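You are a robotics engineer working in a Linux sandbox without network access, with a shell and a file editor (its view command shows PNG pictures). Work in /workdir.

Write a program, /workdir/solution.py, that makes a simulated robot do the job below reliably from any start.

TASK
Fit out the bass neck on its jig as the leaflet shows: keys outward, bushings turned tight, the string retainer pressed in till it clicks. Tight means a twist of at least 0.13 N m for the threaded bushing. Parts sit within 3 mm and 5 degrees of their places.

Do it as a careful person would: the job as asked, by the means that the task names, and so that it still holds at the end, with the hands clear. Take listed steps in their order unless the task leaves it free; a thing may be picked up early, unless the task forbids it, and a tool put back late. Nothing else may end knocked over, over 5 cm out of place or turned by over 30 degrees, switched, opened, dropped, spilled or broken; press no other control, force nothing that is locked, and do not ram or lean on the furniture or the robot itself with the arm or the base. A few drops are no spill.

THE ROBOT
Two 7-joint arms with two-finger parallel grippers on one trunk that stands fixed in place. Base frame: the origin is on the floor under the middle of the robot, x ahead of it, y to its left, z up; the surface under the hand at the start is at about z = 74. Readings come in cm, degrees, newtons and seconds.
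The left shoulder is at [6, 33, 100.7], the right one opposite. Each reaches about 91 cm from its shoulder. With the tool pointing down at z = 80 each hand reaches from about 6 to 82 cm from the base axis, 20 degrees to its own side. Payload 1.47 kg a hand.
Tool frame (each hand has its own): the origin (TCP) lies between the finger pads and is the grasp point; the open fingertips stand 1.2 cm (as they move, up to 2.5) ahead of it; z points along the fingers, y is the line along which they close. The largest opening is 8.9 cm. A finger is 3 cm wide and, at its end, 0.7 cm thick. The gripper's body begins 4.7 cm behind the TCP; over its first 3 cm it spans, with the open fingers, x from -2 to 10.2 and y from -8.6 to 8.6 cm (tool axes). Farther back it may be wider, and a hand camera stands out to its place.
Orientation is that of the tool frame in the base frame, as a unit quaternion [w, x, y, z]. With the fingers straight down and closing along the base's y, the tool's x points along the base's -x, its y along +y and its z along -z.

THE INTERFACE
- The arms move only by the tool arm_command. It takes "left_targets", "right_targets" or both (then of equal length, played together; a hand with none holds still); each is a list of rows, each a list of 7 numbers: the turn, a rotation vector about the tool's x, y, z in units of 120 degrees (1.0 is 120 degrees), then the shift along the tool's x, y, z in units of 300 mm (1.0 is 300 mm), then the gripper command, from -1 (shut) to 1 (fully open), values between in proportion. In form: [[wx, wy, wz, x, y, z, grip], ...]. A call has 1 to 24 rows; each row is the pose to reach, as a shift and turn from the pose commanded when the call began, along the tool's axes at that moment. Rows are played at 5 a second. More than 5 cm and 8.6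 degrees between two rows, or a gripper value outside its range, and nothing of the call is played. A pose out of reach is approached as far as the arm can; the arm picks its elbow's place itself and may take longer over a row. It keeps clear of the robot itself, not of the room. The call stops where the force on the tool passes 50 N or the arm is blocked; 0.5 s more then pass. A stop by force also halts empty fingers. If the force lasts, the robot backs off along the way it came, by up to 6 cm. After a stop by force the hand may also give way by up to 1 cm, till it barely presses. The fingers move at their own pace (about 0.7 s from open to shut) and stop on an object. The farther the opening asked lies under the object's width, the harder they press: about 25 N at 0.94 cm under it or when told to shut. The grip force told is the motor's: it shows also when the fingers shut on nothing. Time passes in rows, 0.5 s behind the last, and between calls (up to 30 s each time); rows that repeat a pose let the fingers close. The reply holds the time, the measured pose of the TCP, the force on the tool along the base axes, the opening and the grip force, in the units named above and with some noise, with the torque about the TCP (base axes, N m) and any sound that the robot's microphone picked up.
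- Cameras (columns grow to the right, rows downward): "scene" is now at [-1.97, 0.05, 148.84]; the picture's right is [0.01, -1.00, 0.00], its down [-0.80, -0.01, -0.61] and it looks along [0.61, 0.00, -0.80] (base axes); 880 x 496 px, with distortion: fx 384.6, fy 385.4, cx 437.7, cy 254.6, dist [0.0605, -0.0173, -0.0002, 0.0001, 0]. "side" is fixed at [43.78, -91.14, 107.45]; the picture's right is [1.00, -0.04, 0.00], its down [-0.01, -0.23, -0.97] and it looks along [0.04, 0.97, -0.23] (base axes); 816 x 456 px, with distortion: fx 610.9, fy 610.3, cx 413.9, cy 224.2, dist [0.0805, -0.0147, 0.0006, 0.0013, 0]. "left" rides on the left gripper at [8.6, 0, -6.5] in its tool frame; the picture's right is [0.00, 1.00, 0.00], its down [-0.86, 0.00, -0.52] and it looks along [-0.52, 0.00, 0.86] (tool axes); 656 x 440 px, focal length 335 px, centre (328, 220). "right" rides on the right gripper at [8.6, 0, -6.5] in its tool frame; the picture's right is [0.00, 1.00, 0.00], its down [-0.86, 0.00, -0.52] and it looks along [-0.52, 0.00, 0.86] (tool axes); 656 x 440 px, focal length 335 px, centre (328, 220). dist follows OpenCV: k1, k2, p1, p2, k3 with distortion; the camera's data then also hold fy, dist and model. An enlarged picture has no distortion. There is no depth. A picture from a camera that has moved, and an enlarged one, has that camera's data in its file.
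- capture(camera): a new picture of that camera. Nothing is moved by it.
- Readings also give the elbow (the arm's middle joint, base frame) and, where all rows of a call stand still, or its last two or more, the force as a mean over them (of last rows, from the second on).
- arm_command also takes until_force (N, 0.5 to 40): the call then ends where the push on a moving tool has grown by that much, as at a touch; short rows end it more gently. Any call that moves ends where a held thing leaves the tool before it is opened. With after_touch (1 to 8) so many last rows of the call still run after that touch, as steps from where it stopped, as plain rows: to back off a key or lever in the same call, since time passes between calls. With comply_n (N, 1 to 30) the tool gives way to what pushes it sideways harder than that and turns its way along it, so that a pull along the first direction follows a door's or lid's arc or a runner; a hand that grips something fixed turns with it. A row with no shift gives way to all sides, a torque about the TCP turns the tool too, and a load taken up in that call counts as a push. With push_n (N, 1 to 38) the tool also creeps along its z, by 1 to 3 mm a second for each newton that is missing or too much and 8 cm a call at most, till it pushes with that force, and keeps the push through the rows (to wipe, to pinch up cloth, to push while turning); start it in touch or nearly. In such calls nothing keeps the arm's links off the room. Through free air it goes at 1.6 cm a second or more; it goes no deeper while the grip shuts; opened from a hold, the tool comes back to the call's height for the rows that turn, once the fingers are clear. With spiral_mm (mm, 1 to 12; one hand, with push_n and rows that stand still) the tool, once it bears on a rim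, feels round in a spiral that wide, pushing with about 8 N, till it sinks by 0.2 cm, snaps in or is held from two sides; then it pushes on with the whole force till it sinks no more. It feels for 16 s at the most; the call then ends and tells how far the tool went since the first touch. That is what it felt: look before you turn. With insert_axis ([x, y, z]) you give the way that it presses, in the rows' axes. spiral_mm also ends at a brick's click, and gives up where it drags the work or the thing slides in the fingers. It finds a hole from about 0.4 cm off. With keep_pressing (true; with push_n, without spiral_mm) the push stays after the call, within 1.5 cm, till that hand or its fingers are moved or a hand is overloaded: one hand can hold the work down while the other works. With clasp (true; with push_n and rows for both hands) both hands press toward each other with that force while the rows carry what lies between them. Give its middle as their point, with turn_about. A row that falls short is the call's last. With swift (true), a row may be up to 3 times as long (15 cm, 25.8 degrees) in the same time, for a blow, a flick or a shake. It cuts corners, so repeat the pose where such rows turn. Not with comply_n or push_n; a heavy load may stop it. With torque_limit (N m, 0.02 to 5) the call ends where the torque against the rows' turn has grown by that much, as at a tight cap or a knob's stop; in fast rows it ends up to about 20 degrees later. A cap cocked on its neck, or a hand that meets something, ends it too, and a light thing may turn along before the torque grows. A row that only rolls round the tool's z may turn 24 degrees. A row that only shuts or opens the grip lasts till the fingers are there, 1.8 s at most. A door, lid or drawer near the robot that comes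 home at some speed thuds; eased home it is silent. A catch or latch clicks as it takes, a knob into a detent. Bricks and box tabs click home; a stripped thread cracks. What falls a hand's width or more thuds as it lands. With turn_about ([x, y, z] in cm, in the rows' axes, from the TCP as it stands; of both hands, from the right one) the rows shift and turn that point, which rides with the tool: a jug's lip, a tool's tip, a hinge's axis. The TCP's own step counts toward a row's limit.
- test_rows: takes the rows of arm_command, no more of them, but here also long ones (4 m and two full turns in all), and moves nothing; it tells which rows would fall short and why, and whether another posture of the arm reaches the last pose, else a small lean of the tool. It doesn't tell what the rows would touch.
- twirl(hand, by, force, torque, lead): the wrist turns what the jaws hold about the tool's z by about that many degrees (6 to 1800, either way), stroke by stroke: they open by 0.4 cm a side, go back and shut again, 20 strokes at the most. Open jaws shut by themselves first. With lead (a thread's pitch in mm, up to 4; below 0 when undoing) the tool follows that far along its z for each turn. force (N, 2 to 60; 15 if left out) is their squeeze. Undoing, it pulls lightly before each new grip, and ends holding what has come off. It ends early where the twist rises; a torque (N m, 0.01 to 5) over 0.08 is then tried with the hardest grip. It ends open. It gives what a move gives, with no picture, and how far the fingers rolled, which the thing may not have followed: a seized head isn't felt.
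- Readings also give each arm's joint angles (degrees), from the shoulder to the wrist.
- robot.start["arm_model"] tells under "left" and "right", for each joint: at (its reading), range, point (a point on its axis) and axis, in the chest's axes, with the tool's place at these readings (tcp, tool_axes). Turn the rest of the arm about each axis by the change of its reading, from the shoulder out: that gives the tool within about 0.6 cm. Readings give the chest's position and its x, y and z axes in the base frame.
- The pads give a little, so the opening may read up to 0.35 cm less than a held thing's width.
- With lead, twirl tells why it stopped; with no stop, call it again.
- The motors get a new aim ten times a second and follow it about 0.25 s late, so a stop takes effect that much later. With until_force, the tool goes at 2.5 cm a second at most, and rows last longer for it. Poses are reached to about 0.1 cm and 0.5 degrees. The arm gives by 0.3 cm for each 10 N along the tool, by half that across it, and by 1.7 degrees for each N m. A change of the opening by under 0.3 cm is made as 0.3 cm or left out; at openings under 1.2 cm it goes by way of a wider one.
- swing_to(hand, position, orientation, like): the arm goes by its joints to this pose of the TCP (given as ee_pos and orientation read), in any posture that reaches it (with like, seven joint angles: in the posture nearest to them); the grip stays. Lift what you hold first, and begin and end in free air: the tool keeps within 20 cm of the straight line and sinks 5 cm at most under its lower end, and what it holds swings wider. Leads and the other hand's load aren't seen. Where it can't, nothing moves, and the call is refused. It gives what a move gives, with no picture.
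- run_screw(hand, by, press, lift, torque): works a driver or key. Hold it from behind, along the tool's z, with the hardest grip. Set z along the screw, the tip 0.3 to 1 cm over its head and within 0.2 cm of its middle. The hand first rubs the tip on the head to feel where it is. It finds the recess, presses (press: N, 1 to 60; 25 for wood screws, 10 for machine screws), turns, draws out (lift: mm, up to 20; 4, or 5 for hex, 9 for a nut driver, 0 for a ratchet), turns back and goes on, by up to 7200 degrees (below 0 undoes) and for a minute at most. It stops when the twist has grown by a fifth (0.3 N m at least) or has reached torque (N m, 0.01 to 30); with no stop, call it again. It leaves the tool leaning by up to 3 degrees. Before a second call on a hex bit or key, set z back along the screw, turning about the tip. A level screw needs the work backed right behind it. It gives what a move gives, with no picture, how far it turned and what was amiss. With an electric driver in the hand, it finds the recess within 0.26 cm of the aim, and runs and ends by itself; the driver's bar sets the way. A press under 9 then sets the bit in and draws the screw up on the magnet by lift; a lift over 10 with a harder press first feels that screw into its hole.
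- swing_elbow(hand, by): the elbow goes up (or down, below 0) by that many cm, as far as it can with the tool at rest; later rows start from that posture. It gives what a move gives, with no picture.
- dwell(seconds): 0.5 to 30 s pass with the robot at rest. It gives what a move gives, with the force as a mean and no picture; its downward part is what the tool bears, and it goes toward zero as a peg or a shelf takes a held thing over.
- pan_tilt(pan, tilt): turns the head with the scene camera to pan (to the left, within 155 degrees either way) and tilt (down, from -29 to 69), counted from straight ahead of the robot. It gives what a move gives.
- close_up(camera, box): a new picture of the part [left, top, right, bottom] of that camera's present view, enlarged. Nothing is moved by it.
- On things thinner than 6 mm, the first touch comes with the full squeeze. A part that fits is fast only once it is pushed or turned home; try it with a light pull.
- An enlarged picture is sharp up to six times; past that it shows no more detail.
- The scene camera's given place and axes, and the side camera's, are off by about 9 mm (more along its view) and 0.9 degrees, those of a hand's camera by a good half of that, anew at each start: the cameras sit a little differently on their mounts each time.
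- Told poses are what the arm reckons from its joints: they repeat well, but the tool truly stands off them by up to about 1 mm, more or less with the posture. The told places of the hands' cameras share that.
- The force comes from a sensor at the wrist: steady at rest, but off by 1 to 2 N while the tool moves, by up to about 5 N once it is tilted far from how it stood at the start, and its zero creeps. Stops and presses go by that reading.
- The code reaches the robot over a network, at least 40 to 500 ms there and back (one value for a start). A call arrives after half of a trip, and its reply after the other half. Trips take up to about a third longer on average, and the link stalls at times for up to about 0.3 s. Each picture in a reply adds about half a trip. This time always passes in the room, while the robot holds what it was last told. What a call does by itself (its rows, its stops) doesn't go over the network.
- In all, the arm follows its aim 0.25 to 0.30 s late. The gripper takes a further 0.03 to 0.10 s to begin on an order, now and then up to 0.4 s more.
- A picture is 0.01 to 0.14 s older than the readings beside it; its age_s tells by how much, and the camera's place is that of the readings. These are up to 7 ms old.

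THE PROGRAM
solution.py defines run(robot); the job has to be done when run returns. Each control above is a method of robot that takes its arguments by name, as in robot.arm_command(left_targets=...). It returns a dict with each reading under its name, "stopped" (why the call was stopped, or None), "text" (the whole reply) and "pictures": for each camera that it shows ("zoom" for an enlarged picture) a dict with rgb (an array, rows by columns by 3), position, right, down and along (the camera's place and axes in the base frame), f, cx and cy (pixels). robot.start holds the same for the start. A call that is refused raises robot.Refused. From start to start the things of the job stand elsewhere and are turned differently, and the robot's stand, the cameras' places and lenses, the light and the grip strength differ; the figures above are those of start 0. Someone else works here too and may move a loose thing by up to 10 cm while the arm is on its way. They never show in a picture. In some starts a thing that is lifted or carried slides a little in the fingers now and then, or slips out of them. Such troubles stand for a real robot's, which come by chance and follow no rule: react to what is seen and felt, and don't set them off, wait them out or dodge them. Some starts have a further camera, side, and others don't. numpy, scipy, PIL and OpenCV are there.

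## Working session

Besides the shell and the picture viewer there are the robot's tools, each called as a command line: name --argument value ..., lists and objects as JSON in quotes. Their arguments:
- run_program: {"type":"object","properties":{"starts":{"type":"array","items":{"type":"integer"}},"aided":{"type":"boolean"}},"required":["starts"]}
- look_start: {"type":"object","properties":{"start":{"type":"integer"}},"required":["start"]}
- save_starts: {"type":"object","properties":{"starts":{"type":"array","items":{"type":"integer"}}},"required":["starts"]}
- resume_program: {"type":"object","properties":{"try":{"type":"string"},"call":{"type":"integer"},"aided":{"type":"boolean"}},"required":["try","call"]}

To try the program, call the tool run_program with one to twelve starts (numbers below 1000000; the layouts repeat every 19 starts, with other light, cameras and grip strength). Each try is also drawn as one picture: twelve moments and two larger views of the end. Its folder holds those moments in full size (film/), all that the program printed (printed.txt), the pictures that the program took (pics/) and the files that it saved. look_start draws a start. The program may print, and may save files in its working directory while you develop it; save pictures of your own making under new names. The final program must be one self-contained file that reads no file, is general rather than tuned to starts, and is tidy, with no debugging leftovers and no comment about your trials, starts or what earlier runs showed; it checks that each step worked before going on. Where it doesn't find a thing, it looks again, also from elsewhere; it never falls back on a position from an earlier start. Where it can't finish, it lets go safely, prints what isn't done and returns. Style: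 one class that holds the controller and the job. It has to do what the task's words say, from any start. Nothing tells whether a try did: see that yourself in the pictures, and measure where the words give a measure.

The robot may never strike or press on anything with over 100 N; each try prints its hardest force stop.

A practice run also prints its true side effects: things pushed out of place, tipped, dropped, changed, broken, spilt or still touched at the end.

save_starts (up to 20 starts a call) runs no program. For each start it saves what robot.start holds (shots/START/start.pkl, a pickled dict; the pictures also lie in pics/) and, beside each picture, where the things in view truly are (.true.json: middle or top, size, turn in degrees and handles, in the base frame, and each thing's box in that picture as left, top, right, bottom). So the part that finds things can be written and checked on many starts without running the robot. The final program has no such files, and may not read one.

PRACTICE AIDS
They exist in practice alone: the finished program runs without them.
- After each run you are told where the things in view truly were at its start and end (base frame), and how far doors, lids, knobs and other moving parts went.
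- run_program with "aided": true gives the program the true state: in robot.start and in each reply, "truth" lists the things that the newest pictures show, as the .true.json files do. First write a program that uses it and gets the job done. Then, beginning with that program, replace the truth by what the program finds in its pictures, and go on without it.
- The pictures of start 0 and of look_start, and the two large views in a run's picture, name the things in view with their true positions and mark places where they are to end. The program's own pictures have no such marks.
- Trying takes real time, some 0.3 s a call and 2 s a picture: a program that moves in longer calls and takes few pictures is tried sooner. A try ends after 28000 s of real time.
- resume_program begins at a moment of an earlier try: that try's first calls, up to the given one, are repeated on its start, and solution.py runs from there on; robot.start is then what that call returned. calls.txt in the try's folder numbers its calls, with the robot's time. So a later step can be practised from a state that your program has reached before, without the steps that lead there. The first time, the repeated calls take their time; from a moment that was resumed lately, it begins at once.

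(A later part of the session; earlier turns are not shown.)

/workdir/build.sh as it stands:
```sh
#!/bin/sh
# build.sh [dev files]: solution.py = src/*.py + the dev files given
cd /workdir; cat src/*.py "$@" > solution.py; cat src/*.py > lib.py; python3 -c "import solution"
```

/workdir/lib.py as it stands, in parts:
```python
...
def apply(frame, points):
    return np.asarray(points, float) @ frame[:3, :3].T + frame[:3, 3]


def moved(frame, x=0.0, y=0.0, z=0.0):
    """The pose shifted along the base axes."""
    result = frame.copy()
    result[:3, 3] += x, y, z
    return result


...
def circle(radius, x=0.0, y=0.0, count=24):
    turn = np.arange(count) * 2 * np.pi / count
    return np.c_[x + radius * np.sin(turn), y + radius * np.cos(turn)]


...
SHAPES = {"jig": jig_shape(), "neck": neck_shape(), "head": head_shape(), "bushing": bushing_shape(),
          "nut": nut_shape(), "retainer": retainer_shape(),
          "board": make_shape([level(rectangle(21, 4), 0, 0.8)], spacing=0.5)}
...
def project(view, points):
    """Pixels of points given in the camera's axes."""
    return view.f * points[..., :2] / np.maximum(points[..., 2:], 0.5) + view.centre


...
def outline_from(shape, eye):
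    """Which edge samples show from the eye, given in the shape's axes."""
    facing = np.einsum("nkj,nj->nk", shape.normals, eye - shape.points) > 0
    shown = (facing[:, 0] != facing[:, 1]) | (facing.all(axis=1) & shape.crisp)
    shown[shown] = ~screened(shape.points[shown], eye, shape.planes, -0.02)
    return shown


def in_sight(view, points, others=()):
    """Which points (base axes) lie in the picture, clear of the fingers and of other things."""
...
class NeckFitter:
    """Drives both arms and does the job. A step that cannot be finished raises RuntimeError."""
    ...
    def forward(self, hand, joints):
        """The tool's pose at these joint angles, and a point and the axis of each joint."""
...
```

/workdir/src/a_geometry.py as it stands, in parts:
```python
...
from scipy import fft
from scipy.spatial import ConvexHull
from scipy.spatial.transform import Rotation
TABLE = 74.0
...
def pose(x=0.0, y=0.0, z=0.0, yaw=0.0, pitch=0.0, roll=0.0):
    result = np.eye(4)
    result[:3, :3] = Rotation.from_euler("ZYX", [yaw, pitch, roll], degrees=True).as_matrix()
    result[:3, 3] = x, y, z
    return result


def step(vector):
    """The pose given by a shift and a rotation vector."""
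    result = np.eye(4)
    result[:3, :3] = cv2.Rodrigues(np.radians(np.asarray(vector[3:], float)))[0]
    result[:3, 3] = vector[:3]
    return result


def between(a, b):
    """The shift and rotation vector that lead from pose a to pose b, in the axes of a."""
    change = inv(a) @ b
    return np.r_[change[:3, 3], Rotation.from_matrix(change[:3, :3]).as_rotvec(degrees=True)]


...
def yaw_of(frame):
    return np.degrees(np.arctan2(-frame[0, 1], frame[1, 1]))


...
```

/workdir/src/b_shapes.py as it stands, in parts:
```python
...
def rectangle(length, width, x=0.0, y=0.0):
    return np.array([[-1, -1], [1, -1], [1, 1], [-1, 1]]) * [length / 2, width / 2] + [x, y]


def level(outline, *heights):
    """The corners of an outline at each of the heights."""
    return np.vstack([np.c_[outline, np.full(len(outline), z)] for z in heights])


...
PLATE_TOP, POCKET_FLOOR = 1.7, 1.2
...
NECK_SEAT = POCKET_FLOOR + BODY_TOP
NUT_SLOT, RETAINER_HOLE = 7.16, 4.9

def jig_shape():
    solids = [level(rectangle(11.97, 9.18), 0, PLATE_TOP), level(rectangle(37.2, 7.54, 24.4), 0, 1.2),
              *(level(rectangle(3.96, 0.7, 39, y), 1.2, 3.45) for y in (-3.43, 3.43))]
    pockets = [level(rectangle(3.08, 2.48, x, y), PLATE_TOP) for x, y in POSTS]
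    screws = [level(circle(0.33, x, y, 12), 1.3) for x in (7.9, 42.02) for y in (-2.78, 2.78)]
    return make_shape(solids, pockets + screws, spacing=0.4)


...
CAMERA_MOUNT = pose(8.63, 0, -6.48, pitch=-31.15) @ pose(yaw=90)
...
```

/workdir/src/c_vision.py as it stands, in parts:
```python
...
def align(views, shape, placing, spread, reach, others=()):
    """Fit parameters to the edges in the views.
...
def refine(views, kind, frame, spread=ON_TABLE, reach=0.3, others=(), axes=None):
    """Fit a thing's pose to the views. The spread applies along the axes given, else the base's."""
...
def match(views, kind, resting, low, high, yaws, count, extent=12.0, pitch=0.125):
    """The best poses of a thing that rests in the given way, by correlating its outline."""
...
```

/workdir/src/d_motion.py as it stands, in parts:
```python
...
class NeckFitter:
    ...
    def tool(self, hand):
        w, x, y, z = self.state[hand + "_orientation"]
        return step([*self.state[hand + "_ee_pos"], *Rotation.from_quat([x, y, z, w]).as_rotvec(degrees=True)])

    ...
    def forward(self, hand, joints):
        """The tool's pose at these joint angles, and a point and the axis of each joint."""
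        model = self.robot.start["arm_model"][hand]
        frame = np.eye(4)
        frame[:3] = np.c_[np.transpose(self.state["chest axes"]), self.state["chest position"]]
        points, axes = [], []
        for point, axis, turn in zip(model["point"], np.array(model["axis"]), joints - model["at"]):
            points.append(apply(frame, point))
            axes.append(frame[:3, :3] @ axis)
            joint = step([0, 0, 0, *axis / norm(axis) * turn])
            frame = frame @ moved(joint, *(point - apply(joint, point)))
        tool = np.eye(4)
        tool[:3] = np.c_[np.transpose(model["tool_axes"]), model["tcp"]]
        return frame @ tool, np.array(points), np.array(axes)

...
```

run_program --starts '[0,1,2,3,4,5,6,7,8,9]' --aided true

```text
start 0: the program ran to its end; ended at 41 s after 28 calls; force stops 0; side effects: none; picture: runs/006_start0/film.png
truly, at the start (base frame, cm): machine head middle [61.9, 34.4, 76.4], turned -137.0 degrees; machine head middle [63.5, 19.8, 76.4], turned -17.0 degrees; machine head middle [44.7, 5.8, 76.4], turned 143.0 degrees; machine head middle [39.4, 27.0, 76.4], turned -82.0 degrees; bass neck middle [69.1, -11.1, 75.0], turned -92.0 degrees; bone nut middle [46.7, 12.8, 74.6], turned -101.0 degrees; threaded bushing middle [37.8, -20.2, 74.8], turned 78.0 degrees; threaded bushing middle [48.6, -16.7, 74.8], turned -25.0 degrees; threaded bushing middle [47.4, -6.8, 74.8], turned 141.0 degrees; threaded bushing middle [38.5, -2.5, 74.8], turned -157.0 degrees; string retainer middle [50.7, -32.2, 74.8], turned -6.0 degrees; bushing board middle [43.3, -22.5, 74.9], turned -90.0 degrees; power lead middle [47.5, -46.2, 74.2]; power plug middle [58.7, -44.1, 74.5], turned 90.0 degrees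; burnt valve middle [45.8, 54.0, 79.2], turned -90.0 degrees
truly, at the end (base frame, cm): machine head middle [61.9, 34.4, 76.4], turned -137.0 degrees; machine head middle [63.5, 19.8, 76.4], turned -17.0 degrees; machine head middle [44.7, 5.8, 76.4], turned 143.0 degrees; machine head middle [39.4, 27.0, 76.4], turned -82.0 degrees; bass neck middle [69.1, -11.1, 75.0], turned -92.0 degrees; bone nut middle [46.7, 12.8, 74.6], turned -101.0 degrees; threaded bushing middle [37.8, -20.2, 74.8], turned 78.0 degrees; threaded bushing middle [48.6, -16.7, 74.8], turned -25.0 degrees; threaded bushing middle [47.4, -6.8, 74.8], turned 141.0 degrees; threaded bushing middle [38.5, -2.5, 74.8], turned -157.0 degrees; string retainer middle [50.7, -32.2, 74.8], turned -6.0 degrees; burnt valve middle [45.8, 54.0, 79.2], turned -90.0 degrees; bushing board middle [43.3, -22.5, 74.9], turned -90.0 degrees; valve holder middle [45.8, 54.0, 74.9], turned -90.0 degrees; leaflet middle [88.3, -12.0, 87.3], turned -87.0 degrees; power plug middle [58.7, -44.1, 74.5], turned 90.0 degrees
t 15.455232381820679 40.7

start 1: the program ran to its end; ended at 48 s after 28 calls; force stops 0; side effects: none; picture: runs/006_start1/film.png
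truly, at the start (base frame, cm): machine head middle [54.5, 28.4, 76.4], turned 121.0 degrees; machine head middle [46.9, 13.3, 76.4], turned 82.0 degrees; machine head middle [53.3, 1.8, 76.4], turned -98.0 degrees; machine head middle [44.2, 2.0, 76.4], turned 81.0 degrees; bass neck middle [78.3, -3.8, 75.0], turned -98.0 degrees; bone nut middle [68.6, -13.7, 74.6], turned -3.0 degrees; threaded bushing middle [54.5, -28.1, 74.8], turned -57.0 degrees; threaded bushing middle [67.6, -28.6, 74.8], turned 3.0 degrees; threaded bushing middle [45.0, -10.9, 74.8], turned -85.0 degrees; threaded bushing middle [54.8, -13.6, 74.8], turned -106.0 degrees; string retainer middle [41.5, -31.0, 74.8], turned -127.0 degrees; bushing board middle [48.3, -27.5, 74.9], turned -90.0 degrees; power lead middle [52.5, -51.2, 74.2]; power plug middle [63.7, -49.1, 74.5], turned 90.0 degrees; power plug middle [63.7, -53.3, 74.5], turned 90.0 degrees; patch lead middle [52.3, -59.7, 74.3]
truly, at the end (base frame, cm): machine head middle [54.5, 28.4, 76.4], turned 121.0 degrees; machine head middle [46.9, 13.3, 76.4], turned 82.0 degrees; machine head middle [53.3, 1.8, 76.4], turned -98.0 degrees; machine head middle [44.2, 2.0, 76.4], turned 81.0 degrees; bass neck middle [78.3, -3.8, 75.0], turned -98.0 degrees; bone nut middle [68.6, -13.7, 74.6], turned -3.0 degrees; threaded bushing middle [54.5, -28.1, 74.8], turned -57.0 degrees; threaded bushing middle [67.6, -28.6, 74.8], turned 3.0 degrees; threaded bushing middle [45.0, -10.9, 74.8], turned -85.0 degrees; threaded bushing middle [54.8, -13.6, 74.8], turned -106.0 degrees; string retainer middle [41.5, -31.0, 74.8], turned -127.0 degrees; bushing board middle [48.3, -27.5, 74.9], turned -90.0 degrees; burnt valve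 middle [50.8, 49.0, 79.2], turned -90.0 degrees; valve holder middle [50.8, 49.0, 74.9], turned -90.0 degrees; power plug middle [63.7, -49.1, 74.5], turned 90.0 degrees; power lead middle [52.5, -51.2, 74.2]
t 17.260850191116333 47.1

start 2: the program ran to its end; ended at 42 s after 28 calls; force stops 0; side effects: none; picture: runs/006_start2/film.png
truly, at the start (base frame, cm): machine head middle [38.9, 27.5, 76.4], turned 72.0 degrees; machine head middle [38.8, 17.0, 76.4], turned -132.0 degrees; machine head middle [40.3, 37.7, 76.4], turned 179.0 degrees; machine head middle [43.9, 3.1, 76.4], turned -79.0 degrees; bass neck middle [67.3, 5.9, 75.0], turned 100.0 degrees; bone nut middle [32.2, 16.1, 74.6], turned -3.0 degrees; threaded bushing middle [32.9, -0.8, 74.8], turned 110.0 degrees; threaded bushing middle [42.8, -3.5, 75.7], turned -110.0 degrees; threaded bushing middle [36.6, -17.6, 74.8], turned -109.0 degrees; threaded bushing middle [32.0, 10.2, 74.8], turned 80.0 degrees; string retainer middle [37.2, 4.9, 74.8], turned 154.0 degrees; bushing board middle [41.6, -11.3, 74.9], turned -91.0 degrees; power plug middle [53.7, -34.1, 74.5], turned 90.0 degrees; power lead middle [42.5, -36.2, 74.2]; power plug middle [53.7, -38.3, 74.5], turned 90.0 degrees; burnt valve middle [40.8, 64.0, 79.2], turned -90.0 degrees
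truly, at the end (base frame, cm): machine head middle [38.9, 27.5, 76.4], turned 72.0 degrees; machine head middle [38.8, 17.0, 76.4], turned -132.0 degrees; machine head middle [40.3, 37.7, 76.4], turned 179.0 degrees; machine head middle [43.9, 3.1, 76.4], turned -79.0 degrees; bass neck middle [67.3, 5.9, 75.0], turned 100.0 degrees; bone nut middle [32.2, 16.1, 74.6], turned -3.0 degrees; threaded bushing middle [32.9, -0.8, 74.8], turned 110.0 degrees; threaded bushing middle [42.8, -3.5, 75.7], turned -110.0 degrees; threaded bushing middle [36.6, -17.6, 74.8], turned -109.0 degrees; threaded bushing middle [32.0, 10.2, 74.8], turned 80.0 degrees; string retainer middle [37.2, 4.9, 74.8], turned 154.0 degrees; bushing board middle [41.6, -11.3, 74.9], turned -91.0 degrees; burnt valve middle [40.8, 64.0, 79.2], turned -90.0 degrees; power plug middle [53.7, -34.1, 74.5], turned 90.0 degrees; valve holder middle [40.8, 64.0, 74.9], turned -90.0 degrees; power lead middle [42.5, -36.2, 74.2]
t 17.812766790390015 41.7

start 3: the program ran to its end; ended at 51 s after 28 calls; force stops 0; side effects: none; picture: runs/006_start3/film.png
truly, at the start (base frame, cm): machine head middle [55.3, 0.5, 76.4], turned -168.0 degrees; machine head middle [51.8, 12.9, 76.4], turned -158.0 degrees; machine head middle [55.1, 27.9, 76.4], turned -173.0 degrees; machine head middle [47.6, -11.4, 76.4], turned 22.0 degrees; bass neck middle [74.4, -9.9, 75.0], turned -86.0 degrees; bone nut middle [46.9, 19.2, 74.6], turned -6.0 degrees; threaded bushing middle [61.7, -38.9, 74.8], turned 164.0 degrees; threaded bushing middle [53.4, -11.0, 74.8], turned 10.0 degrees; threaded bushing middle [45.9, 6.9, 74.8], turned -126.0 degrees; threaded bushing middle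 [53.8, -25.0, 74.8], turned 168.0 degrees; string retainer middle [42.8, -24.7, 74.8], turned -176.0 degrees; bushing board middle [48.3, -27.5, 74.9], turned -90.0 degrees; burnt valve middle [50.8, 49.0, 79.2], turned -90.0 degrees; power lead middle [52.5, -51.2, 74.2]
truly, at the end (base frame, cm): machine head middle [55.3, 0.5, 76.4], turned -168.0 degrees; machine head middle [51.8, 12.9, 76.4], turned -158.0 degrees; machine head middle [55.1, 27.9, 76.4], turned -173.0 degrees; machine head middle [47.6, -11.4, 76.4], turned 22.0 degrees; bass neck middle [74.4, -9.9, 75.0], turned -86.0 degrees; bone nut middle [46.9, 19.2, 74.6], turned -6.0 degrees; threaded bushing middle [61.7, -38.9, 74.8], turned 164.0 degrees; threaded bushing middle [53.4, -11.0, 74.8], turned 10.0 degrees; threaded bushing middle [45.9, 6.9, 74.8], turned -126.0 degrees; threaded bushing middle [53.8, -25.0, 74.8], turned 168.0 degrees; string retainer middle [42.8, -24.7, 74.8], turned -176.0 degrees; burnt valve middle [50.8, 49.0, 79.2], turned -90.0 degrees; bushing board middle [48.3, -27.5, 74.9], turned -90.0 degrees; valve holder middle [50.8, 49.0, 74.9], turned -90.0 degrees; leaflet middle [96.2, -8.1, 87.3], turned -92.0 degrees; power plug middle [63.7, -49.1, 74.5], turned 90.0 degrees
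t 20.720513820648193 50.2

start 4: the program ran to its end; ended at 46 s after 28 calls; force stops 0; side effects: none; picture: runs/006_start4/film.png
truly, at the start (base frame, cm): machine head middle [45.0, 18.5, 76.4], turned 161.0 degrees; machine head middle [59.6, 24.8, 76.4], turned -148.0 degrees; machine head middle [52.4, -2.2, 76.4], turned -95.0 degrees; machine head middle [43.2, -16.5, 76.4], turned -178.0 degrees; bass neck middle [77.1, -2.1, 75.0], turned -96.0 degrees; bone nut middle [67.8, -1.3, 74.6], turned -17.0 degrees; threaded bushing middle [51.8, -10.0, 74.8], turned 148.0 degrees; threaded bushing middle [43.4, -37.1, 74.8], turned 152.0 degrees; threaded bushing middle [45.6, -2.1, 74.8], turned 36.0 degrees; threaded bushing middle [66.4, -11.1, 74.8], turned 128.0 degrees; string retainer middle [46.0, -7.7, 74.8], turned -157.0 degrees; bushing board middle [48.3, -27.5, 74.9], turned -90.0 degrees; burnt valve middle [50.8, 49.0, 79.2], turned -90.0 degrees; valve holder middle [50.8, 49.0, 74.9], turned -90.0 degrees
truly, at the end (base frame, cm): machine head middle [45.0, 18.5, 76.4], turned 161.0 degrees; machine head middle [59.6, 24.8, 76.4], turned -148.0 degrees; machine head middle [52.4, -2.2, 76.4], turned -95.0 degrees; machine head middle [43.2, -16.5, 76.4], turned -178.0 degrees; bass neck middle [77.1, -2.1, 75.0], turned -96.0 degrees; bone nut middle [67.8, -1.3, 74.6], turned -17.0 degrees; threaded bushing middle [51.8, -10.0, 74.8], turned 148.0 degrees; threaded bushing middle [43.4, -37.1, 74.8], turned 152.0 degrees; threaded bushing middle [45.6, -2.1, 74.8], turned 36.0 degrees; threaded bushing middle [66.4, -11.1, 74.8], turned 128.0 degrees; string retainer middle [46.0, -7.7, 74.8], turned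 -157.0 degrees; burnt valve middle [50.8, 49.0, 79.2], turned -90.0 degrees; bushing board middle [48.3, -27.5, 74.9], turned -90.0 degrees; valve holder middle [50.8, 49.0, 74.9], turned -90.0 degrees; power plug middle [63.7, -49.1, 74.5], turned 90.0 degrees; leaflet middle [97.4, -6.7, 87.3], turned -90.0 degrees
t 19.65549063682556 45.3

start 5: the program ran to its end; ended at 42 s after 28 calls; force stops 0; side effects: none; picture: runs/006_start5/film.png
truly, at the start (base frame, cm): machine head middle [50.3, -6.4, 76.4], turned 18.0 degrees; machine head middle [41.4, 14.9, 76.4], turned 116.0 degrees; machine head middle [63.1, -4.6, 76.4], turned 156.0 degrees; machine head middle [48.7, 7.3, 76.4], turned -71.0 degrees; bass neck middle [74.6, 8.4, 75.0], turned 96.0 degrees; bone nut middle [40.2, 5.5, 74.6], turned -152.0 degrees; threaded bushing middle [38.3, -6.3, 74.8], turned -3.0 degrees; threaded bushing middle [63.7, -24.2, 74.8], turned -96.0 degrees; threaded bushing middle [38.2, -31.6, 74.8], turned 101.0 degrees; threaded bushing middle [58.2, -33.3, 74.8], turned 30.0 degrees; string retainer middle [36.9, -17.7, 74.8], turned 126.0 degrees; bushing board middle [43.3, -22.5, 74.9], turned -90.0 degrees; power lead middle [47.5, -46.2, 74.2]; power plug middle [58.7, -44.1, 74.5], turned 90.0 degrees; power plug middle [58.7, -48.3, 74.5], turned 90.0 degrees; patch lead middle [47.3, -54.7, 74.3]
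truly, at the end (base frame, cm): machine head middle [50.3, -6.4, 76.4], turned 18.0 degrees; machine head middle [41.4, 14.9, 76.4], turned 116.0 degrees; machine head middle [63.1, -4.6, 76.4], turned 156.0 degrees; machine head middle [48.7, 7.3, 76.4], turned -71.0 degrees; bass neck middle [74.6, 8.4, 75.0], turned 96.0 degrees; bone nut middle [40.2, 5.5, 74.6], turned -152.0 degrees; threaded bushing middle [38.3, -6.3, 74.8], turned -3.0 degrees; threaded bushing middle [63.7, -24.2, 74.8], turned -96.0 degrees; threaded bushing middle [38.2, -31.6, 74.8], turned 101.0 degrees; threaded bushing middle [58.2, -33.3, 74.8], turned 30.0 degrees; string retainer middle [36.9, -17.7, 74.8], turned 126.0 degrees; burnt valve middle [45.8, 54.0, 79.2], turned -90.0 degrees; bushing board middle [43.3, -22.5, 74.9], turned -90.0 degrees; valve holder middle [45.8, 54.0, 74.9], turned -90.0 degrees; power plug middle [58.7, -44.1, 74.5], turned 90.0 degrees; leaflet middle [92.7, -1.0, 87.3], turned -90.0 degrees
t 15.731732845306396 42.1

start 6: the program ran to its end; ended at 45 s after 28 calls; force stops 0; side effects: none; picture: runs/006_start6/film.png
truly, at the start (base frame, cm): machine head middle [39.8, 15.6, 76.4], turned 24.0 degrees; machine head middle [47.5, 23.6, 76.4], turned -69.0 degrees; machine head middle [44.8, 31.4, 76.4], turned -106.0 degrees; machine head middle [48.6, -7.2, 76.4], turned 128.0 degrees; bass neck middle [74.7, -3.5, 75.0], turned -85.0 degrees; bone nut middle [37.7, -26.1, 74.6], turned -132.0 degrees; threaded bushing middle [43.0, -1.1, 74.8], turned -83.0 degrees; threaded bushing middle [36.1, -38.3, 74.8], turned -58.0 degrees; threaded bushing middle [40.8, -9.1, 74.8], turned 153.0 degrees; threaded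 bushing middle [48.6, 4.5, 74.8], turned -39.0 degrees; string retainer middle [63.7, -24.4, 74.8], turned -166.0 degrees; bushing board middle [43.3, -27.5, 74.9], turned -90.0 degrees; burnt valve middle [45.8, 49.0, 79.2], turned -90.0 degrees; valve holder middle [45.8, 49.0, 74.9], turned -90.0 degrees
truly, at the end (base frame, cm): machine head middle [39.8, 15.6, 76.4], turned 24.0 degrees; machine head middle [47.5, 23.6, 76.4], turned -69.0 degrees; machine head middle [44.8, 31.4, 76.4], turned -106.0 degrees; machine head middle [48.6, -7.2, 76.4], turned 128.0 degrees; bass neck middle [74.7, -3.5, 75.0], turned -85.0 degrees; bone nut middle [37.7, -26.1, 74.6], turned -132.0 degrees; threaded bushing middle [43.0, -1.1, 74.8], turned -83.0 degrees; threaded bushing middle [36.1, -38.3, 74.8], turned -58.0 degrees; threaded bushing middle [40.8, -9.1, 74.8], turned 153.0 degrees; threaded bushing middle [48.6, 4.5, 74.8], turned -39.0 degrees; string retainer middle [63.7, -24.4, 74.8], turned -166.0 degrees; burnt valve middle [45.8, 49.0, 79.2], turned -90.0 degrees; bushing board middle [43.3, -27.5, 74.9], turned -90.0 degrees; valve holder middle [45.8, 49.0, 74.9], turned -90.0 degrees; power plug middle [58.7, -49.1, 74.5], turned 90.0 degrees; scrap tray middle [60.3, 45.5, 75.5], turned -90.0 degrees
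t 15.373997926712036 44.6

start 7: the program ran to its end; ended at 42 s after 28 calls; force stops 0; side effects: none; picture: runs/006_start7/film.png
truly, at the start (base frame, cm): machine head middle [60.1, 20.3, 76.4], turned 16.0 degrees; machine head middle [53.3, 2.7, 76.4], turned -1.0 degrees; machine head middle [61.5, -3.1, 76.4], turned 159.0 degrees; machine head middle [60.8, 7.0, 76.4], turned -75.0 degrees; bass neck middle [86.3, -5.7, 75.0], turned -82.0 degrees; bone nut middle [64.4, -22.6, 74.6], turned 70.0 degrees; threaded bushing middle [62.1, 13.3, 74.8], turned 74.0 degrees; threaded bushing middle [53.0, -26.2, 74.8], turned 142.0 degrees; threaded bushing middle [63.6, -9.6, 74.8], turned 151.0 degrees; threaded bushing middle [59.8, -15.6, 75.6], turned 73.0 degrees; string retainer middle [55.8, -6.5, 74.8], turned -100.0 degrees; bushing board middle [58.5, -22.7, 74.9], turned -90.0 degrees; burnt valve middle [60.8, 54.0, 79.2], turned -90.0 degrees
truly, at the end (base frame, cm): machine head middle [60.1, 20.3, 76.4], turned 16.0 degrees; machine head middle [53.3, 2.7, 76.4], turned -1.0 degrees; machine head middle [61.5, -3.1, 76.4], turned 159.0 degrees; machine head middle [60.8, 7.0, 76.4], turned -75.0 degrees; bass neck middle [86.3, -5.7, 75.0], turned -82.0 degrees; bone nut middle [64.4, -22.6, 74.6], turned 70.0 degrees; threaded bushing middle [62.1, 13.3, 74.8], turned 74.0 degrees; threaded bushing middle [53.0, -26.2, 74.8], turned 142.0 degrees; threaded bushing middle [63.6, -9.6, 74.8], turned 151.0 degrees; threaded bushing middle [59.8, -15.6, 75.6], turned 73.0 degrees; string retainer middle [55.8, -6.5, 74.8], turned -100.0 degrees; bushing board middle [58.5, -22.7, 74.9], turned -90.0 degrees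; power plug middle [73.7, -44.1, 74.5], turned 90.0 degrees; burnt valve middle [60.8, 54.0, 79.2], turned -90.0 degrees; power plug middle [73.7, -48.3, 74.5], turned 90.0 degrees; power lead middle [62.5, -46.2, 74.2]
t 15.17098617553711 41.4

start 8: the program ran to its end; ended at 39 s after 28 calls; force stops 0; side effects: none; picture: runs/006_start8/film.png
truly, at the start (base frame, cm): machine head middle [29.3, 39.5, 76.4], turned 32.0 degrees; machine head middle [27.4, 20.3, 76.4], turned 39.0 degrees; machine head middle [41.6, 26.5, 76.4], turned 71.0 degrees; machine head middle [22.4, -27.3, 76.4], turned 11.0 degrees; bass neck middle [58.6, 9.9, 75.0], turned -85.0 degrees; bone nut middle [47.8, 12.1, 74.6], turned 134.0 degrees; threaded bushing middle [26.5, 7.3, 74.8], turned -16.0 degrees; threaded bushing middle [33.0, 7.4, 74.8], turned -143.0 degrees; threaded bushing middle [34.1, -8.7, 74.8], turned 144.0 degrees; threaded bushing middle [35.4, -28.7, 74.8], turned 38.0 degrees; string retainer middle [51.5, -25.6, 74.8], turned -94.0 degrees; bushing board middle [28.3, -22.5, 74.9], turned -90.0 degrees; scrap tray middle [45.3, 50.5, 75.5], turned -90.0 degrees; burnt valve middle [30.8, 54.0, 79.2], turned -90.0 degrees; valve holder middle [30.8, 54.0, 74.9], turned -90.0 degrees
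truly, at the end (base frame, cm): machine head middle [29.3, 39.5, 76.4], turned 32.0 degrees; machine head middle [27.4, 20.3, 76.4], turned 39.0 degrees; machine head middle [41.6, 26.5, 76.4], turned 71.0 degrees; machine head middle [22.4, -27.3, 76.4], turned 11.0 degrees; bass neck middle [58.6, 9.9, 75.0], turned -85.0 degrees; bone nut middle [47.8, 12.1, 74.6], turned 134.0 degrees; threaded bushing middle [26.5, 7.3, 74.8], turned -16.0 degrees; threaded bushing middle [33.0, 7.4, 74.8], turned -143.0 degrees; threaded bushing middle [34.1, -8.7, 74.8], turned 144.0 degrees; threaded bushing middle [35.4, -28.7, 74.8], turned 38.0 degrees; string retainer middle [51.5, -25.6, 74.8], turned -94.0 degrees; burnt valve middle [30.8, 54.0, 79.2], turned -90.0 degrees; valve holder middle [30.8, 54.0, 74.9], turned -90.0 degrees; bushing board middle [28.3, -22.5, 74.9], turned -90.0 degrees; scrap tray middle [45.3, 50.5, 75.5], turned -90.0 degrees; new valve middle [40.6, 72.4, 83.3], turned -90.0 degrees
t 17.293769359588623 39.0

start 9: the program ran to its end; ended at 43 s after 28 calls; force stops 0; side effects: none; picture: runs/006_start9/film.png
truly, at the start (base frame, cm): machine head middle [40.6, 21.0, 76.4], turned 91.0 degrees; machine head middle [35.3, 31.8, 76.4], turned -71.0 degrees; machine head middle [35.6, 2.1, 76.4], turned -2.0 degrees; machine head middle [41.6, 14.3, 76.4], turned -99.0 degrees; bass neck middle [67.2, 0.2, 75.0], turned -90.0 degrees; bone nut middle [45.3, -20.2, 74.6], turned 21.0 degrees; threaded bushing middle [43.8, -5.3, 74.8], turned 49.0 degrees; threaded bushing middle [58.7, -36.2, 74.8], turned -169.0 degrees; threaded bushing middle [57.5, -16.6, 74.8], turned -36.0 degrees; threaded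 bushing middle [35.5, -6.1, 74.8], turned -49.0 degrees; string retainer middle [41.9, -10.9, 74.8], turned -90.0 degrees; bushing board middle [38.3, -27.5, 74.9], turned -90.0 degrees; power plug middle [53.7, -49.1, 74.5], turned 90.0 degrees; power lead middle [42.5, -51.2, 74.2]
truly, at the end (base frame, cm): machine head middle [40.6, 21.0, 76.4], turned 91.0 degrees; machine head middle [35.3, 31.8, 76.4], turned -71.0 degrees; machine head middle [35.6, 2.1, 76.4], turned -2.0 degrees; machine head middle [41.6, 14.3, 76.4], turned -99.0 degrees; bass neck middle [67.2, 0.2, 75.0], turned -90.0 degrees; bone nut middle [45.3, -20.2, 74.6], turned 21.0 degrees; threaded bushing middle [43.8, -5.3, 74.8], turned 49.0 degrees; threaded bushing middle [58.7, -36.2, 74.8], turned -169.0 degrees; threaded bushing middle [57.5, -16.6, 74.8], turned -36.0 degrees; threaded bushing middle [35.5, -6.1, 74.8], turned -49.0 degrees; string retainer middle [41.9, -10.9, 74.8], turned -90.0 degrees; burnt valve middle [40.8, 49.0, 79.2], turned -90.0 degrees; valve holder middle [40.8, 49.0, 74.9], turned -90.0 degrees; bushing board middle [38.3, -27.5, 74.9], turned -90.0 degrees; scrap tray middle [55.3, 45.5, 75.5], turned -90.0 degrees; thumb nut middle [50.6, 71.0, 89.8], turned -90.0 degrees
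t 15.916115999221802 42.9
```

```bash
cd /workdir
cat > dev/data.py <<'EOF'
import sys; sys.path.insert(0,'/workdir')
from lib import *
import pickle,time,glob
np.set_printoptions(precision=2,suppress=True,linewidth=200)
def mk(v):
    v=SimpleNamespace(**v); v.soft=cv2.GaussianBlur(np.sqrt(v.rgb.astype(np.float32)), (0, 0), 0.9); return v
def load(f):
    d=pickle.load(open(f,'rb')); d['V']={k:mk(v) for k,v in d['V'].items()}; return d
def tile(ims,f,cols=3,w=656):
    ims=[cv2.resize(i,(w,int(w*i.shape[0]/i.shape[1])),interpolation=cv2.INTER_AREA) for i in ims]
    h=max(i.shape[0] for i in ims); ims=[np.pad(i,((0,h-i.shape[0]),(0,0),(0,0))) for i in ims]
    while len(ims)%cols: ims.append(0*ims[0])
    cv2.imwrite(f,np.vstack([np.hstack(ims[i:i+cols]) for i in range(0,len(ims),cols)])[...,::-1])
def draw(v,kind,T,im=None,others=(),col=(255,0,0),r=10):
    im=v.rgb.copy() if im is None else im; sh=SHAPES[kind]
    s=outline_from(sh,apply(inv(T),v.camera[:3,3])); s[s]=in_sight(v,apply(T,sh.points[s]),others)
    for p in project(v,apply(inv(v.camera)@T,sh.points[s])): cv2.circle(im,(int(p[0]*16),int(p[1]*16)),r,col,-1,cv2.LINE_AA,4)
    return im
EOF
python3 - <<'EOF'
import sys; sys.path.insert(0,'/workdir/dev')
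from data import *
for i in (0,3,4,5):
    d=load(f'/workdir/runs/006_start{i}/data.pkl'); print([ (t['centre'],t.get('size'),t.get('tilt'),t.get('foot_top_z')) for t in d['T'] if 'leaflet' in t['name']])
d=load('/workdir/runs/006_start1/data.pkl'); V=d['V']
tile([V[k].rgb for k in ('sL1','sR1','calL0','sL0','sR0','calR1')],'/tmp/a.png',3,600)
r=SimpleNamespace(start=pickle.load(open('/workdir/shots/0/start.pkl','rb')))
f=NeckFitter(r)
for q in ([-20,-30,0,157,0,53,150],[-20,-10,0,160,0,30,150]): print(f.forward('right',np.array(q,float))[0][:3,3])
EOF
```

```text
[([88.3, -12.0, 87.3], [42.0, 19.3, 26.5], 0, [74.0, 100.5])]
[([96.2, -8.1, 87.3], [42.0, 19.3, 26.5], 0, [74.0, 100.5])]
[([97.4, -6.7, 87.3], [42.0, 19.3, 26.5], 0, [74.0, 100.5])]
[([92.7, -1.0, 87.3], [42.0, 19.3, 26.5], 0, [74.0, 100.5])]
[ 33.76 -43.06  89.58]
[ 35.65 -43.75  79.98]
```

View /tmp/a.png

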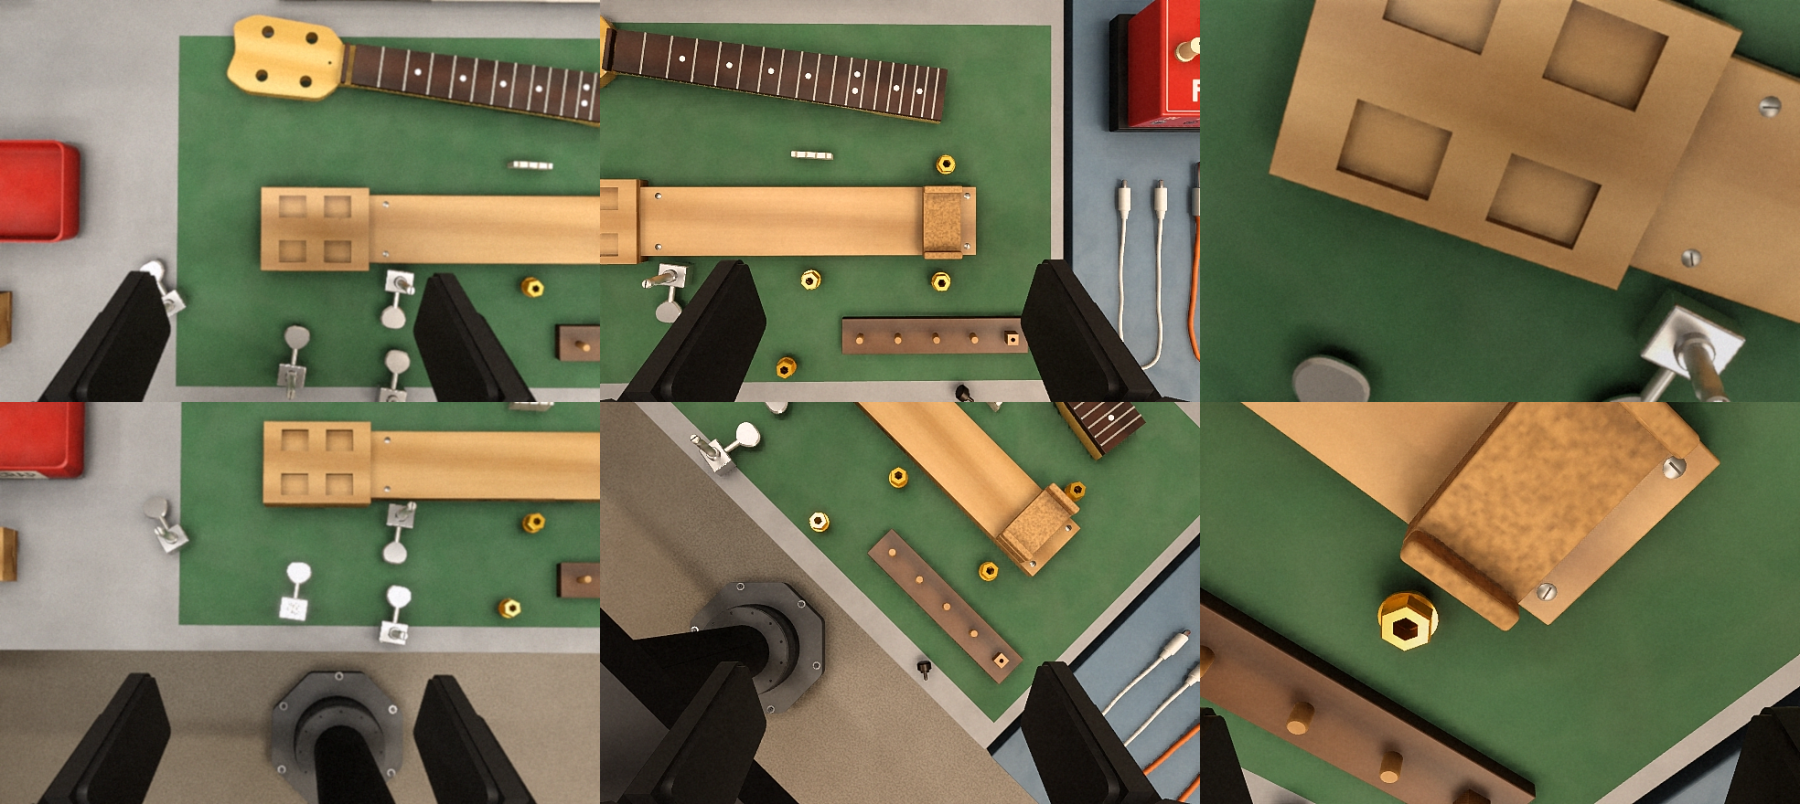

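```bash
cd /workdir && python3 - <<'EOF'
s=open('src/b_shapes.py').read()
s=s.replace('''              *(level(rectangle(3.96, 0.7, 39, y), 1.2, 3.45) for y in (-3.43, 3.43))]''','''              level(rectangle(3.96, 6.3, CRADLE), 1.2, NECK_SEAT),
              *(level(rectangle(3.96, 0.7, CRADLE, y), 1.2, 3.45) for y in (-3.43, 3.43))]''')
s=s.replace("NUT_SLOT, RETAINER_HOLE = 7.16, 4.9","RETAINER_HOLE, NUT_SLOT, CRADLE = 4.9, 7.16, 39.0")
open('src/b_shapes.py','w').write(s)
s=open('src/a_geometry.py').read()
s=s.replace("from scipy.spatial import ConvexHull","from scipy.optimize import least_squares\nfrom scipy.spatial import ConvexHull")
open('src/a_geometry.py','w').write(s)
s=open('src/c_vision.py').read()
s=s.rstrip('\n')+'''


def calibrate(views, jig, along):
    """Fit a hand camera's mount and the jig's pose to views of the jig's part at x = along."""
    spread = np.array([0.5, 0.5, 0.5, 0.7, 0.7, 0.7, 2, 2, 3])
    marks = level(rectangle(6, 6, along), PLATE_TOP)

    def jig_at(values):
        return jig @ pose(along + values[6], values[7], 0, values[8]) @ pose(-along)

    def placing(values, view):
        return view.camera @ inv(view.tool @ CAMERA_MOUNT @ step(values[:6])) @ jig_at(values)

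    def misfit(values):
        misses = [project(view, apply(inv(view.camera) @ placing(values, view), marks))
                  - project(view, apply(inv(view.camera) @ frame, marks)) for view, frame in zip(views, rough)]
        return np.r_[np.ravel(misses) / 4, values / spread]

    middle, yaws = apply(jig, [along, 0, 0])[:2], yaw_of(jig) + np.arange(-3, 4)
    rough = [match([view], "jig", pose(-along, 0, TABLE), middle - 2.5, middle + 2.5, yaws, 1, 8)[0][0]
             for view in views]
    first = least_squares(misfit, np.zeros(9), loss="soft_l1").x
    values, support = align(views, SHAPES["jig"], lambda change, view: placing(first + change, view), spread, 0.3)
    return CAMERA_MOUNT @ step((first + values)[:6]), jig_at(first + values), support


'''
open('src/c_vision.py','w').write(s)
EOF
./build.sh dev/collect.py
cat > dev/cal.py <<'EOF'
from data import *
for f in sorted(glob.glob('/workdir/runs/00[67]_start*/data.pkl')):
    d=load(f); V=d['V']; t=time.time()
    m=match([V['first']],'jig',pose(z=TABLE),(35,-5),(80,40),np.arange(-102,-77,3),2)
    J,s=refine([V['first']],'jig',m[0][0])
    L=[V['calL%d'%i] for i in range(4)]; R=[V['calR%d'%i] for i in range(4)]
    ml,J2,s2=calibrate(L+[V['first']],J,0)
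    mr,J3,s3=calibrate(R+[V['sR1']],J2,CRADLE)
    for v in V.values(): v.camera=v.tool@(ml if v.hand=='left' else mr)
    res=[between(J2,refine([v],'jig',J2,reach=.1)[0])[[0,1]] for v in L]
    resr=[between(J3@pose(39),refine([v],'jig',J3,reach=.1)[0]@pose(39))[[0,1]] for v in R]
    print(d['k'],'%.2f %.2f'%(m[0][1],m[1][1]),'%.2f %.2f %.2f'%(s,s2,s3),J2[:2,3],'%.2f'%yaw_of(J2),between(J2@pose(39),J3@pose(39))[[0,1,5]],between(CAMERA_MOUNT,ml),between(CAMERA_MOUNT,mr),'%.3f %.3f'%(np.abs(res).max(),np.abs(resr).max()),'%.1fs'%(time.time()-t))
    pickle.dump(dict(ml=ml,mr=mr,J=J2,JR=J3),open(f.replace('data','cal'),'wb'))
EOF
cd dev && python3 cal.py
```

```text
0 0.74 0.46 0.96 0.95 0.89 [56.28 16.01] -89.81 [-0.03 -0.09  0.07] [ 0.29  0.39  0.1   0.3  -0.56 -0.63] [-0.12  0.52  0.14  0.29 -0.36  0.47] 0.028 0.021 1.1s
1 0.72 0.45 0.95 0.88 0.91 [61.26 11.07] -89.09 [ 0.02 -0.58 -0.98] [ 0.07  0.    0.22  0.54  0.52 -1.21] [ 0.1   0.42  0.82 -0.04  0.48  0.05] 0.023 0.020 1.1s
2 0.72 0.47 0.64 0.97 0.93 [51.28 26.04] -90.11 [0.01 0.06 0.24] [-0.1   0.27  0.76 -0.01  0.22  0.74] [ 0.01  0.11 -0.37  0.07  0.06  0.23] 0.025 0.012 1.1s
3 0.74 0.43 0.97 0.94 0.90 [61.33 11.  ] -90.07 [-0.05  0.01  0.45] [ 0.06  0.36  0.13  0.27 -0.15 -0.24] [ 0.14  0.06 -0.66  0.17 -0.33 -0.17] 0.026 0.041 1.1s
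4 0.73 0.47 0.95 0.94 0.88 [61.35 11.  ] -91.10 [-0.03  0.64  1.49] [ 0.54  0.55  0.02  0.15 -0.74  1.18] [-0.36 -0.31 -0.3   0.19 -0.69 -0.47] 0.044 0.018 1.1s
5 0.74 0.46 0.95 0.96 0.89 [56.18 16.15] -90.48 [0.17 0.47 0.7 ] [-0.   -0.03  0.09 -0.17 -0.01  0.22] [-0.16  0.23  0.18  0.57 -0.53  0.1 ] 0.019 0.018 1.1s
6 0.72 0.47 0.96 0.93 0.81 [56.26 10.98] -89.38 [-0.09 -0.47 -0.38] [ 0.31 -0.18 -0.17 -0.15 -0.5  -0.41] [-0.36  0.29 -0.17 -0.38  0.4  -0.12] 0.024 0.057 1.1s
7 0.74 0.45 0.96 0.94 0.91 [71.24 16.04] -89.85 [-0.05 -0.03  0.3 ] [-0.12 -0.42  0.35  0.32 -0.09 -0.27] [ 0.07 -0.   -0.37  0.11  0.28 -0.43] 0.030 0.016 1.1s
8 0.65 0.39 0.55 0.89 0.85 [41.31 16.03] -90.08 [0.08 0.   0.26] [ 0.03 -0.54  1.36 -0.45 -0.25 -0.39] [-0.27 -0.32  0.13  0.25  0.49 -0.47] 0.038 0.052 1.1s
9 0.73 0.45 0.97 0.97 0.90 [51.24 10.96] -89.96 [-0.08  0.02 -0.02] [-0.74 -0.27 -0.43 -0.02 -0.43 -0.4 ] [ 0.26 -0.04 -0.73 -0.26  0.7  -0.24] 0.006 0.032 1.0s
```

```bash
cd /workdir/dev && sed -i "s/L+\[V\['first'\]\]/L+[V['first'],V['sL0'],V['sL1']]/; s/R+\[V\['sR1'\]\]/R+[V['sR0'],V['sR1']]/" cal.py && python3 cal.py
```

```text
0 0.74 0.46 0.96 0.95 0.86 [56.28 16.01] -89.95 [-0.03 -0.    0.19] [ 0.26  0.41  0.1   0.37 -0.49 -0.47] [-0.15  0.52  0.13  0.28 -0.29  0.5 ] 0.034 0.021 1.2s
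1 0.72 0.45 0.95 0.87 0.92 [61.28 11.01] -89.86 [-0.04 -0.07 -0.12] [ 0.16  0.09  0.19  0.81  0.24 -0.48] [ 0.11  0.41  0.82 -0.05  0.47 -0.04] 0.087 0.022 1.2s
2 0.72 0.47 0.64 0.96 0.91 [51.28 26.04] -89.94 [ 0.01 -0.04 -0.01] [-0.08  0.28  0.76  0.02  0.18  0.56] [ 0.02  0.14 -0.4   0.15  0.06  0.31] 0.024 0.014 1.2s
3 0.74 0.43 0.97 0.93 0.88 [61.33 11.01] -90.05 [-0.04 -0.    0.23] [ 0.08  0.33  0.15  0.2  -0.2  -0.33] [ 0.08  0.08 -0.67  0.23 -0.19  0.04] 0.030 0.032 1.2s
4 0.73 0.47 0.95 0.90 0.84 [61.33 11.  ] -90.25 [-0.03  0.08  0.39] [ 0.45  0.46  0.03 -0.11 -0.41  0.37] [-0.39 -0.25 -0.35  0.35 -0.61 -0.23] 0.081 0.029 1.2s
5 0.74 0.46 0.95 0.94 0.88 [56.19 16.12] -89.69 [ 0.14 -0.08 -0.34] [-0.04  0.    0.08 -0.09  0.09 -0.56] [-0.19  0.24  0.17  0.61 -0.45  0.37] 0.034 0.011 1.2s
6 0.72 0.47 0.96 0.90 0.78 [56.27 10.98] -89.84 [-0.1  -0.15  0.14] [ 0.33 -0.1  -0.19  0.04 -0.55  0.05] [-0.3   0.29 -0.17 -0.37  0.23 -0.15] 0.040 0.066 1.2s
7 0.74 0.45 0.96 0.94 0.88 [71.24 16.05] -89.98 [-0.05  0.06  0.32] [-0.07 -0.41  0.35  0.35 -0.22 -0.19] [ 0.06  0.04 -0.4   0.22  0.3  -0.34] 0.034 0.021 1.2s
8 0.65 0.39 0.55 0.81 0.85 [41.33 16.04] -89.92 [ 0.08 -0.13 -0.06] [ 0.09 -0.47  1.33 -0.28 -0.42 -0.55] [-0.25 -0.34  0.15  0.21  0.45 -0.3 ] 0.056 0.039 1.2s
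9 0.73 0.45 0.97 0.94 0.87 [51.24 10.96] -90.24 [-0.07  0.2   0.33] [-0.75 -0.23 -0.42  0.1  -0.41 -0.15] [ 0.24 -0.04 -0.76 -0.29  0.76 -0.28] 0.008 0.029 1.2s
```

```bash
cd /workdir/dev && ls ../runs/006_start1/pics | head -8; cat ../runs/006_start1/pics/002_zoom.json 2>/dev/null; cat > cal2.py <<'EOF'
from data import *
import json,os
for f in sorted(glob.glob('/workdir/runs/006_start*/data.pkl')):
    d=load(f); V=d['V']
    js=[json.load(open(j)) for j in sorted(glob.glob(os.path.dirname(f)+'/pics/*.json')) if '/000_' not in j and 'true' not in j]
    assert len(js)==len(V),(len(js),len(V))
    pos={k:np.array(j['position']) for k,j in zip(V,js)}
    if d['k'] in(1,4):
        for k,v in V.items(): print(k,apply(inv(v.tool),pos[k])-CAMERA_MOUNT[:3,3],pos[k]-v.camera[:3,3])
    out=[]
    for mode in (0,1):
        if mode:
            for k,v in V.items(): v.tool=moved(v.tool,*(pos[k]-(v.tool@CAMERA_MOUNT)[:3,3]))
        for v in V.values(): v.camera=v.tool@CAMERA_MOUNT
        J=pickle.load(open(f.replace('data','cal'),'rb'))['J']
        for S,al in (('L',0),('R',39)):
            L=[V['cal%s%d'%(S,i)] for i in range(4)]+[V['s%s0'%S],V['s%s1'%S]]
            m,J2,s=calibrate(L,J,al)
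            for v in L: v.camera=v.tool@m
            res=np.array([between(J2@pose(al),refine([v],'jig',J2,reach=.15)[0]@pose(al))[[0,1,5]] for v in L])
            out+=[yaw_of(J2)+90,10*np.sqrt((res[:4,:2]**2).mean()),10*np.sqrt((res[4:,:2]**2).mean()),res[:,2].std()]
    print(d['k'],np.array(out[:8]),np.array(out[8:]))
EOF
python3 cal2.py
```

```text
000_left.json
000_left.png
000_right.json
000_right.png
000_scene.json
000_scene.png
000_side.json
000_side.png
0 [0.06 0.14 0.19 0.04 0.24 0.09 0.35 0.06] [0.11 0.25 0.17 0.04 0.33 0.16 0.4  0.07]
first [-0.03 -0.08  0.02] [-0.02  0.08 -0.03]
calL0 [-0.06 -0.07  0.01] [-0.08  0.05 -0.02]
calL1 [-0.09 -0.09  0.08] [-0.02  0.13 -0.08]
calL2 [-0.05  0.07  0.07] [-0.06  0.07 -0.06]
calL3 [0.01 0.08 0.08] [-0.04  0.07 -0.08]
sL0 [-0.06 -0.07  0.04] [-0.03  0.07 -0.06]
sL1 [-0.07 -0.12  0.06] [-0.03  0.12 -0.09]
calR0 [-0.01 -0.01 -0.  ] [-0.01  0.01  0.  ]
calR1 [-0.01 -0.08  0.01] [-0.06  0.05 -0.01]
calR2 [ 0.02 -0.03  0.02] [-0.04  0.01 -0.03]
calR3 [ 0.02 -0.03 -0.01] [-0.03 -0.02  0.01]
sR0 [-0.01 -0.02  0.01] [-0.01  0.01 -0.01]
sR1 [-0.04  0.01 -0.02] [-0.04 -0.01 -0.  ]
1 [0.07 0.34 0.34 0.07 0.02 0.09 0.18 0.07] [0.15 0.1  0.23 0.06 0.14 0.11 0.01 0.07]
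2 [0.15 0.09 0.18 0.06 0.05 0.08 0.13 0.03] [-0.01  0.11  0.26  0.06 -0.1   0.13  0.08  0.03]
3 [-0.03  0.12  0.21  0.05  0.17  0.15  0.32  0.05] [0.01 0.1  0.2  0.03 0.15 0.13 0.19 0.04]
first [-0.16 -0.14  0.03] [-0.12  0.14 -0.11]
calL0 [ 0.   -0.25  0.13] [-0.07  0.24 -0.12]
calL1 [-0.17 -0.05  0.09] [-0.1   0.15 -0.09]
calL2 [-0.13  0.1   0.1 ] [-0.07  0.15 -0.08]
calL3 [0.08 0.17 0.12] [-0.13  0.13 -0.11]
sL0 [-0.12 -0.17  0.02] [-0.09  0.17 -0.08]
sL1 [-0.08 -0.17  0.03] [-0.05  0.17 -0.07]
calR0 [-0.1  -0.04 -0.05] [-0.08  0.08  0.03]
calR1 [-0.01 -0.1  -0.03] [-0.07  0.08  0.03]
calR2 [ 0.01 -0.07  0.04] [-0.07 -0.01 -0.04]
calR3 [ 0.04  0.   -0.01] [-0.04  0.02  0.01]
sR0 [-0.05 -0.04 -0.03] [-0.06  0.04  0.  ]
sR1 [-0.09 -0.06 -0.06] [-0.11  0.06  0.  ]
4 [-0.19  0.28  0.22  0.03  0.15  0.16  0.33  0.07] [-0.05  0.08  0.22  0.03  0.18  0.18  0.24  0.01]
5 [ 0.32  0.13  0.45  0.07 -0.03  0.08  0.19  0.06] [ 0.44  0.16  0.3   0.06 -0.08  0.14  0.23  0.06]
6 [0.14 0.17 0.2  0.03 0.3  0.29 0.39 0.08] [-0.01  0.19  0.19  0.04  0.13  0.2   0.37  0.06]
7 [0.02 0.19 0.2  0.02 0.35 0.11 0.19 0.03] [-0.    0.15  0.33  0.03  0.08  0.1   0.21  0.04]
8 [0.09 0.26 0.3  0.04 0.02 0.24 0.23 0.03] [-0.08  0.17  0.26  0.03  0.09  0.1   0.12  0.04]
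9 [-0.25  0.06  0.24  0.06  0.09  0.15  0.16  0.05] [-0.3   0.15  0.33  0.06  0.2   0.07  0.4   0.03]
```

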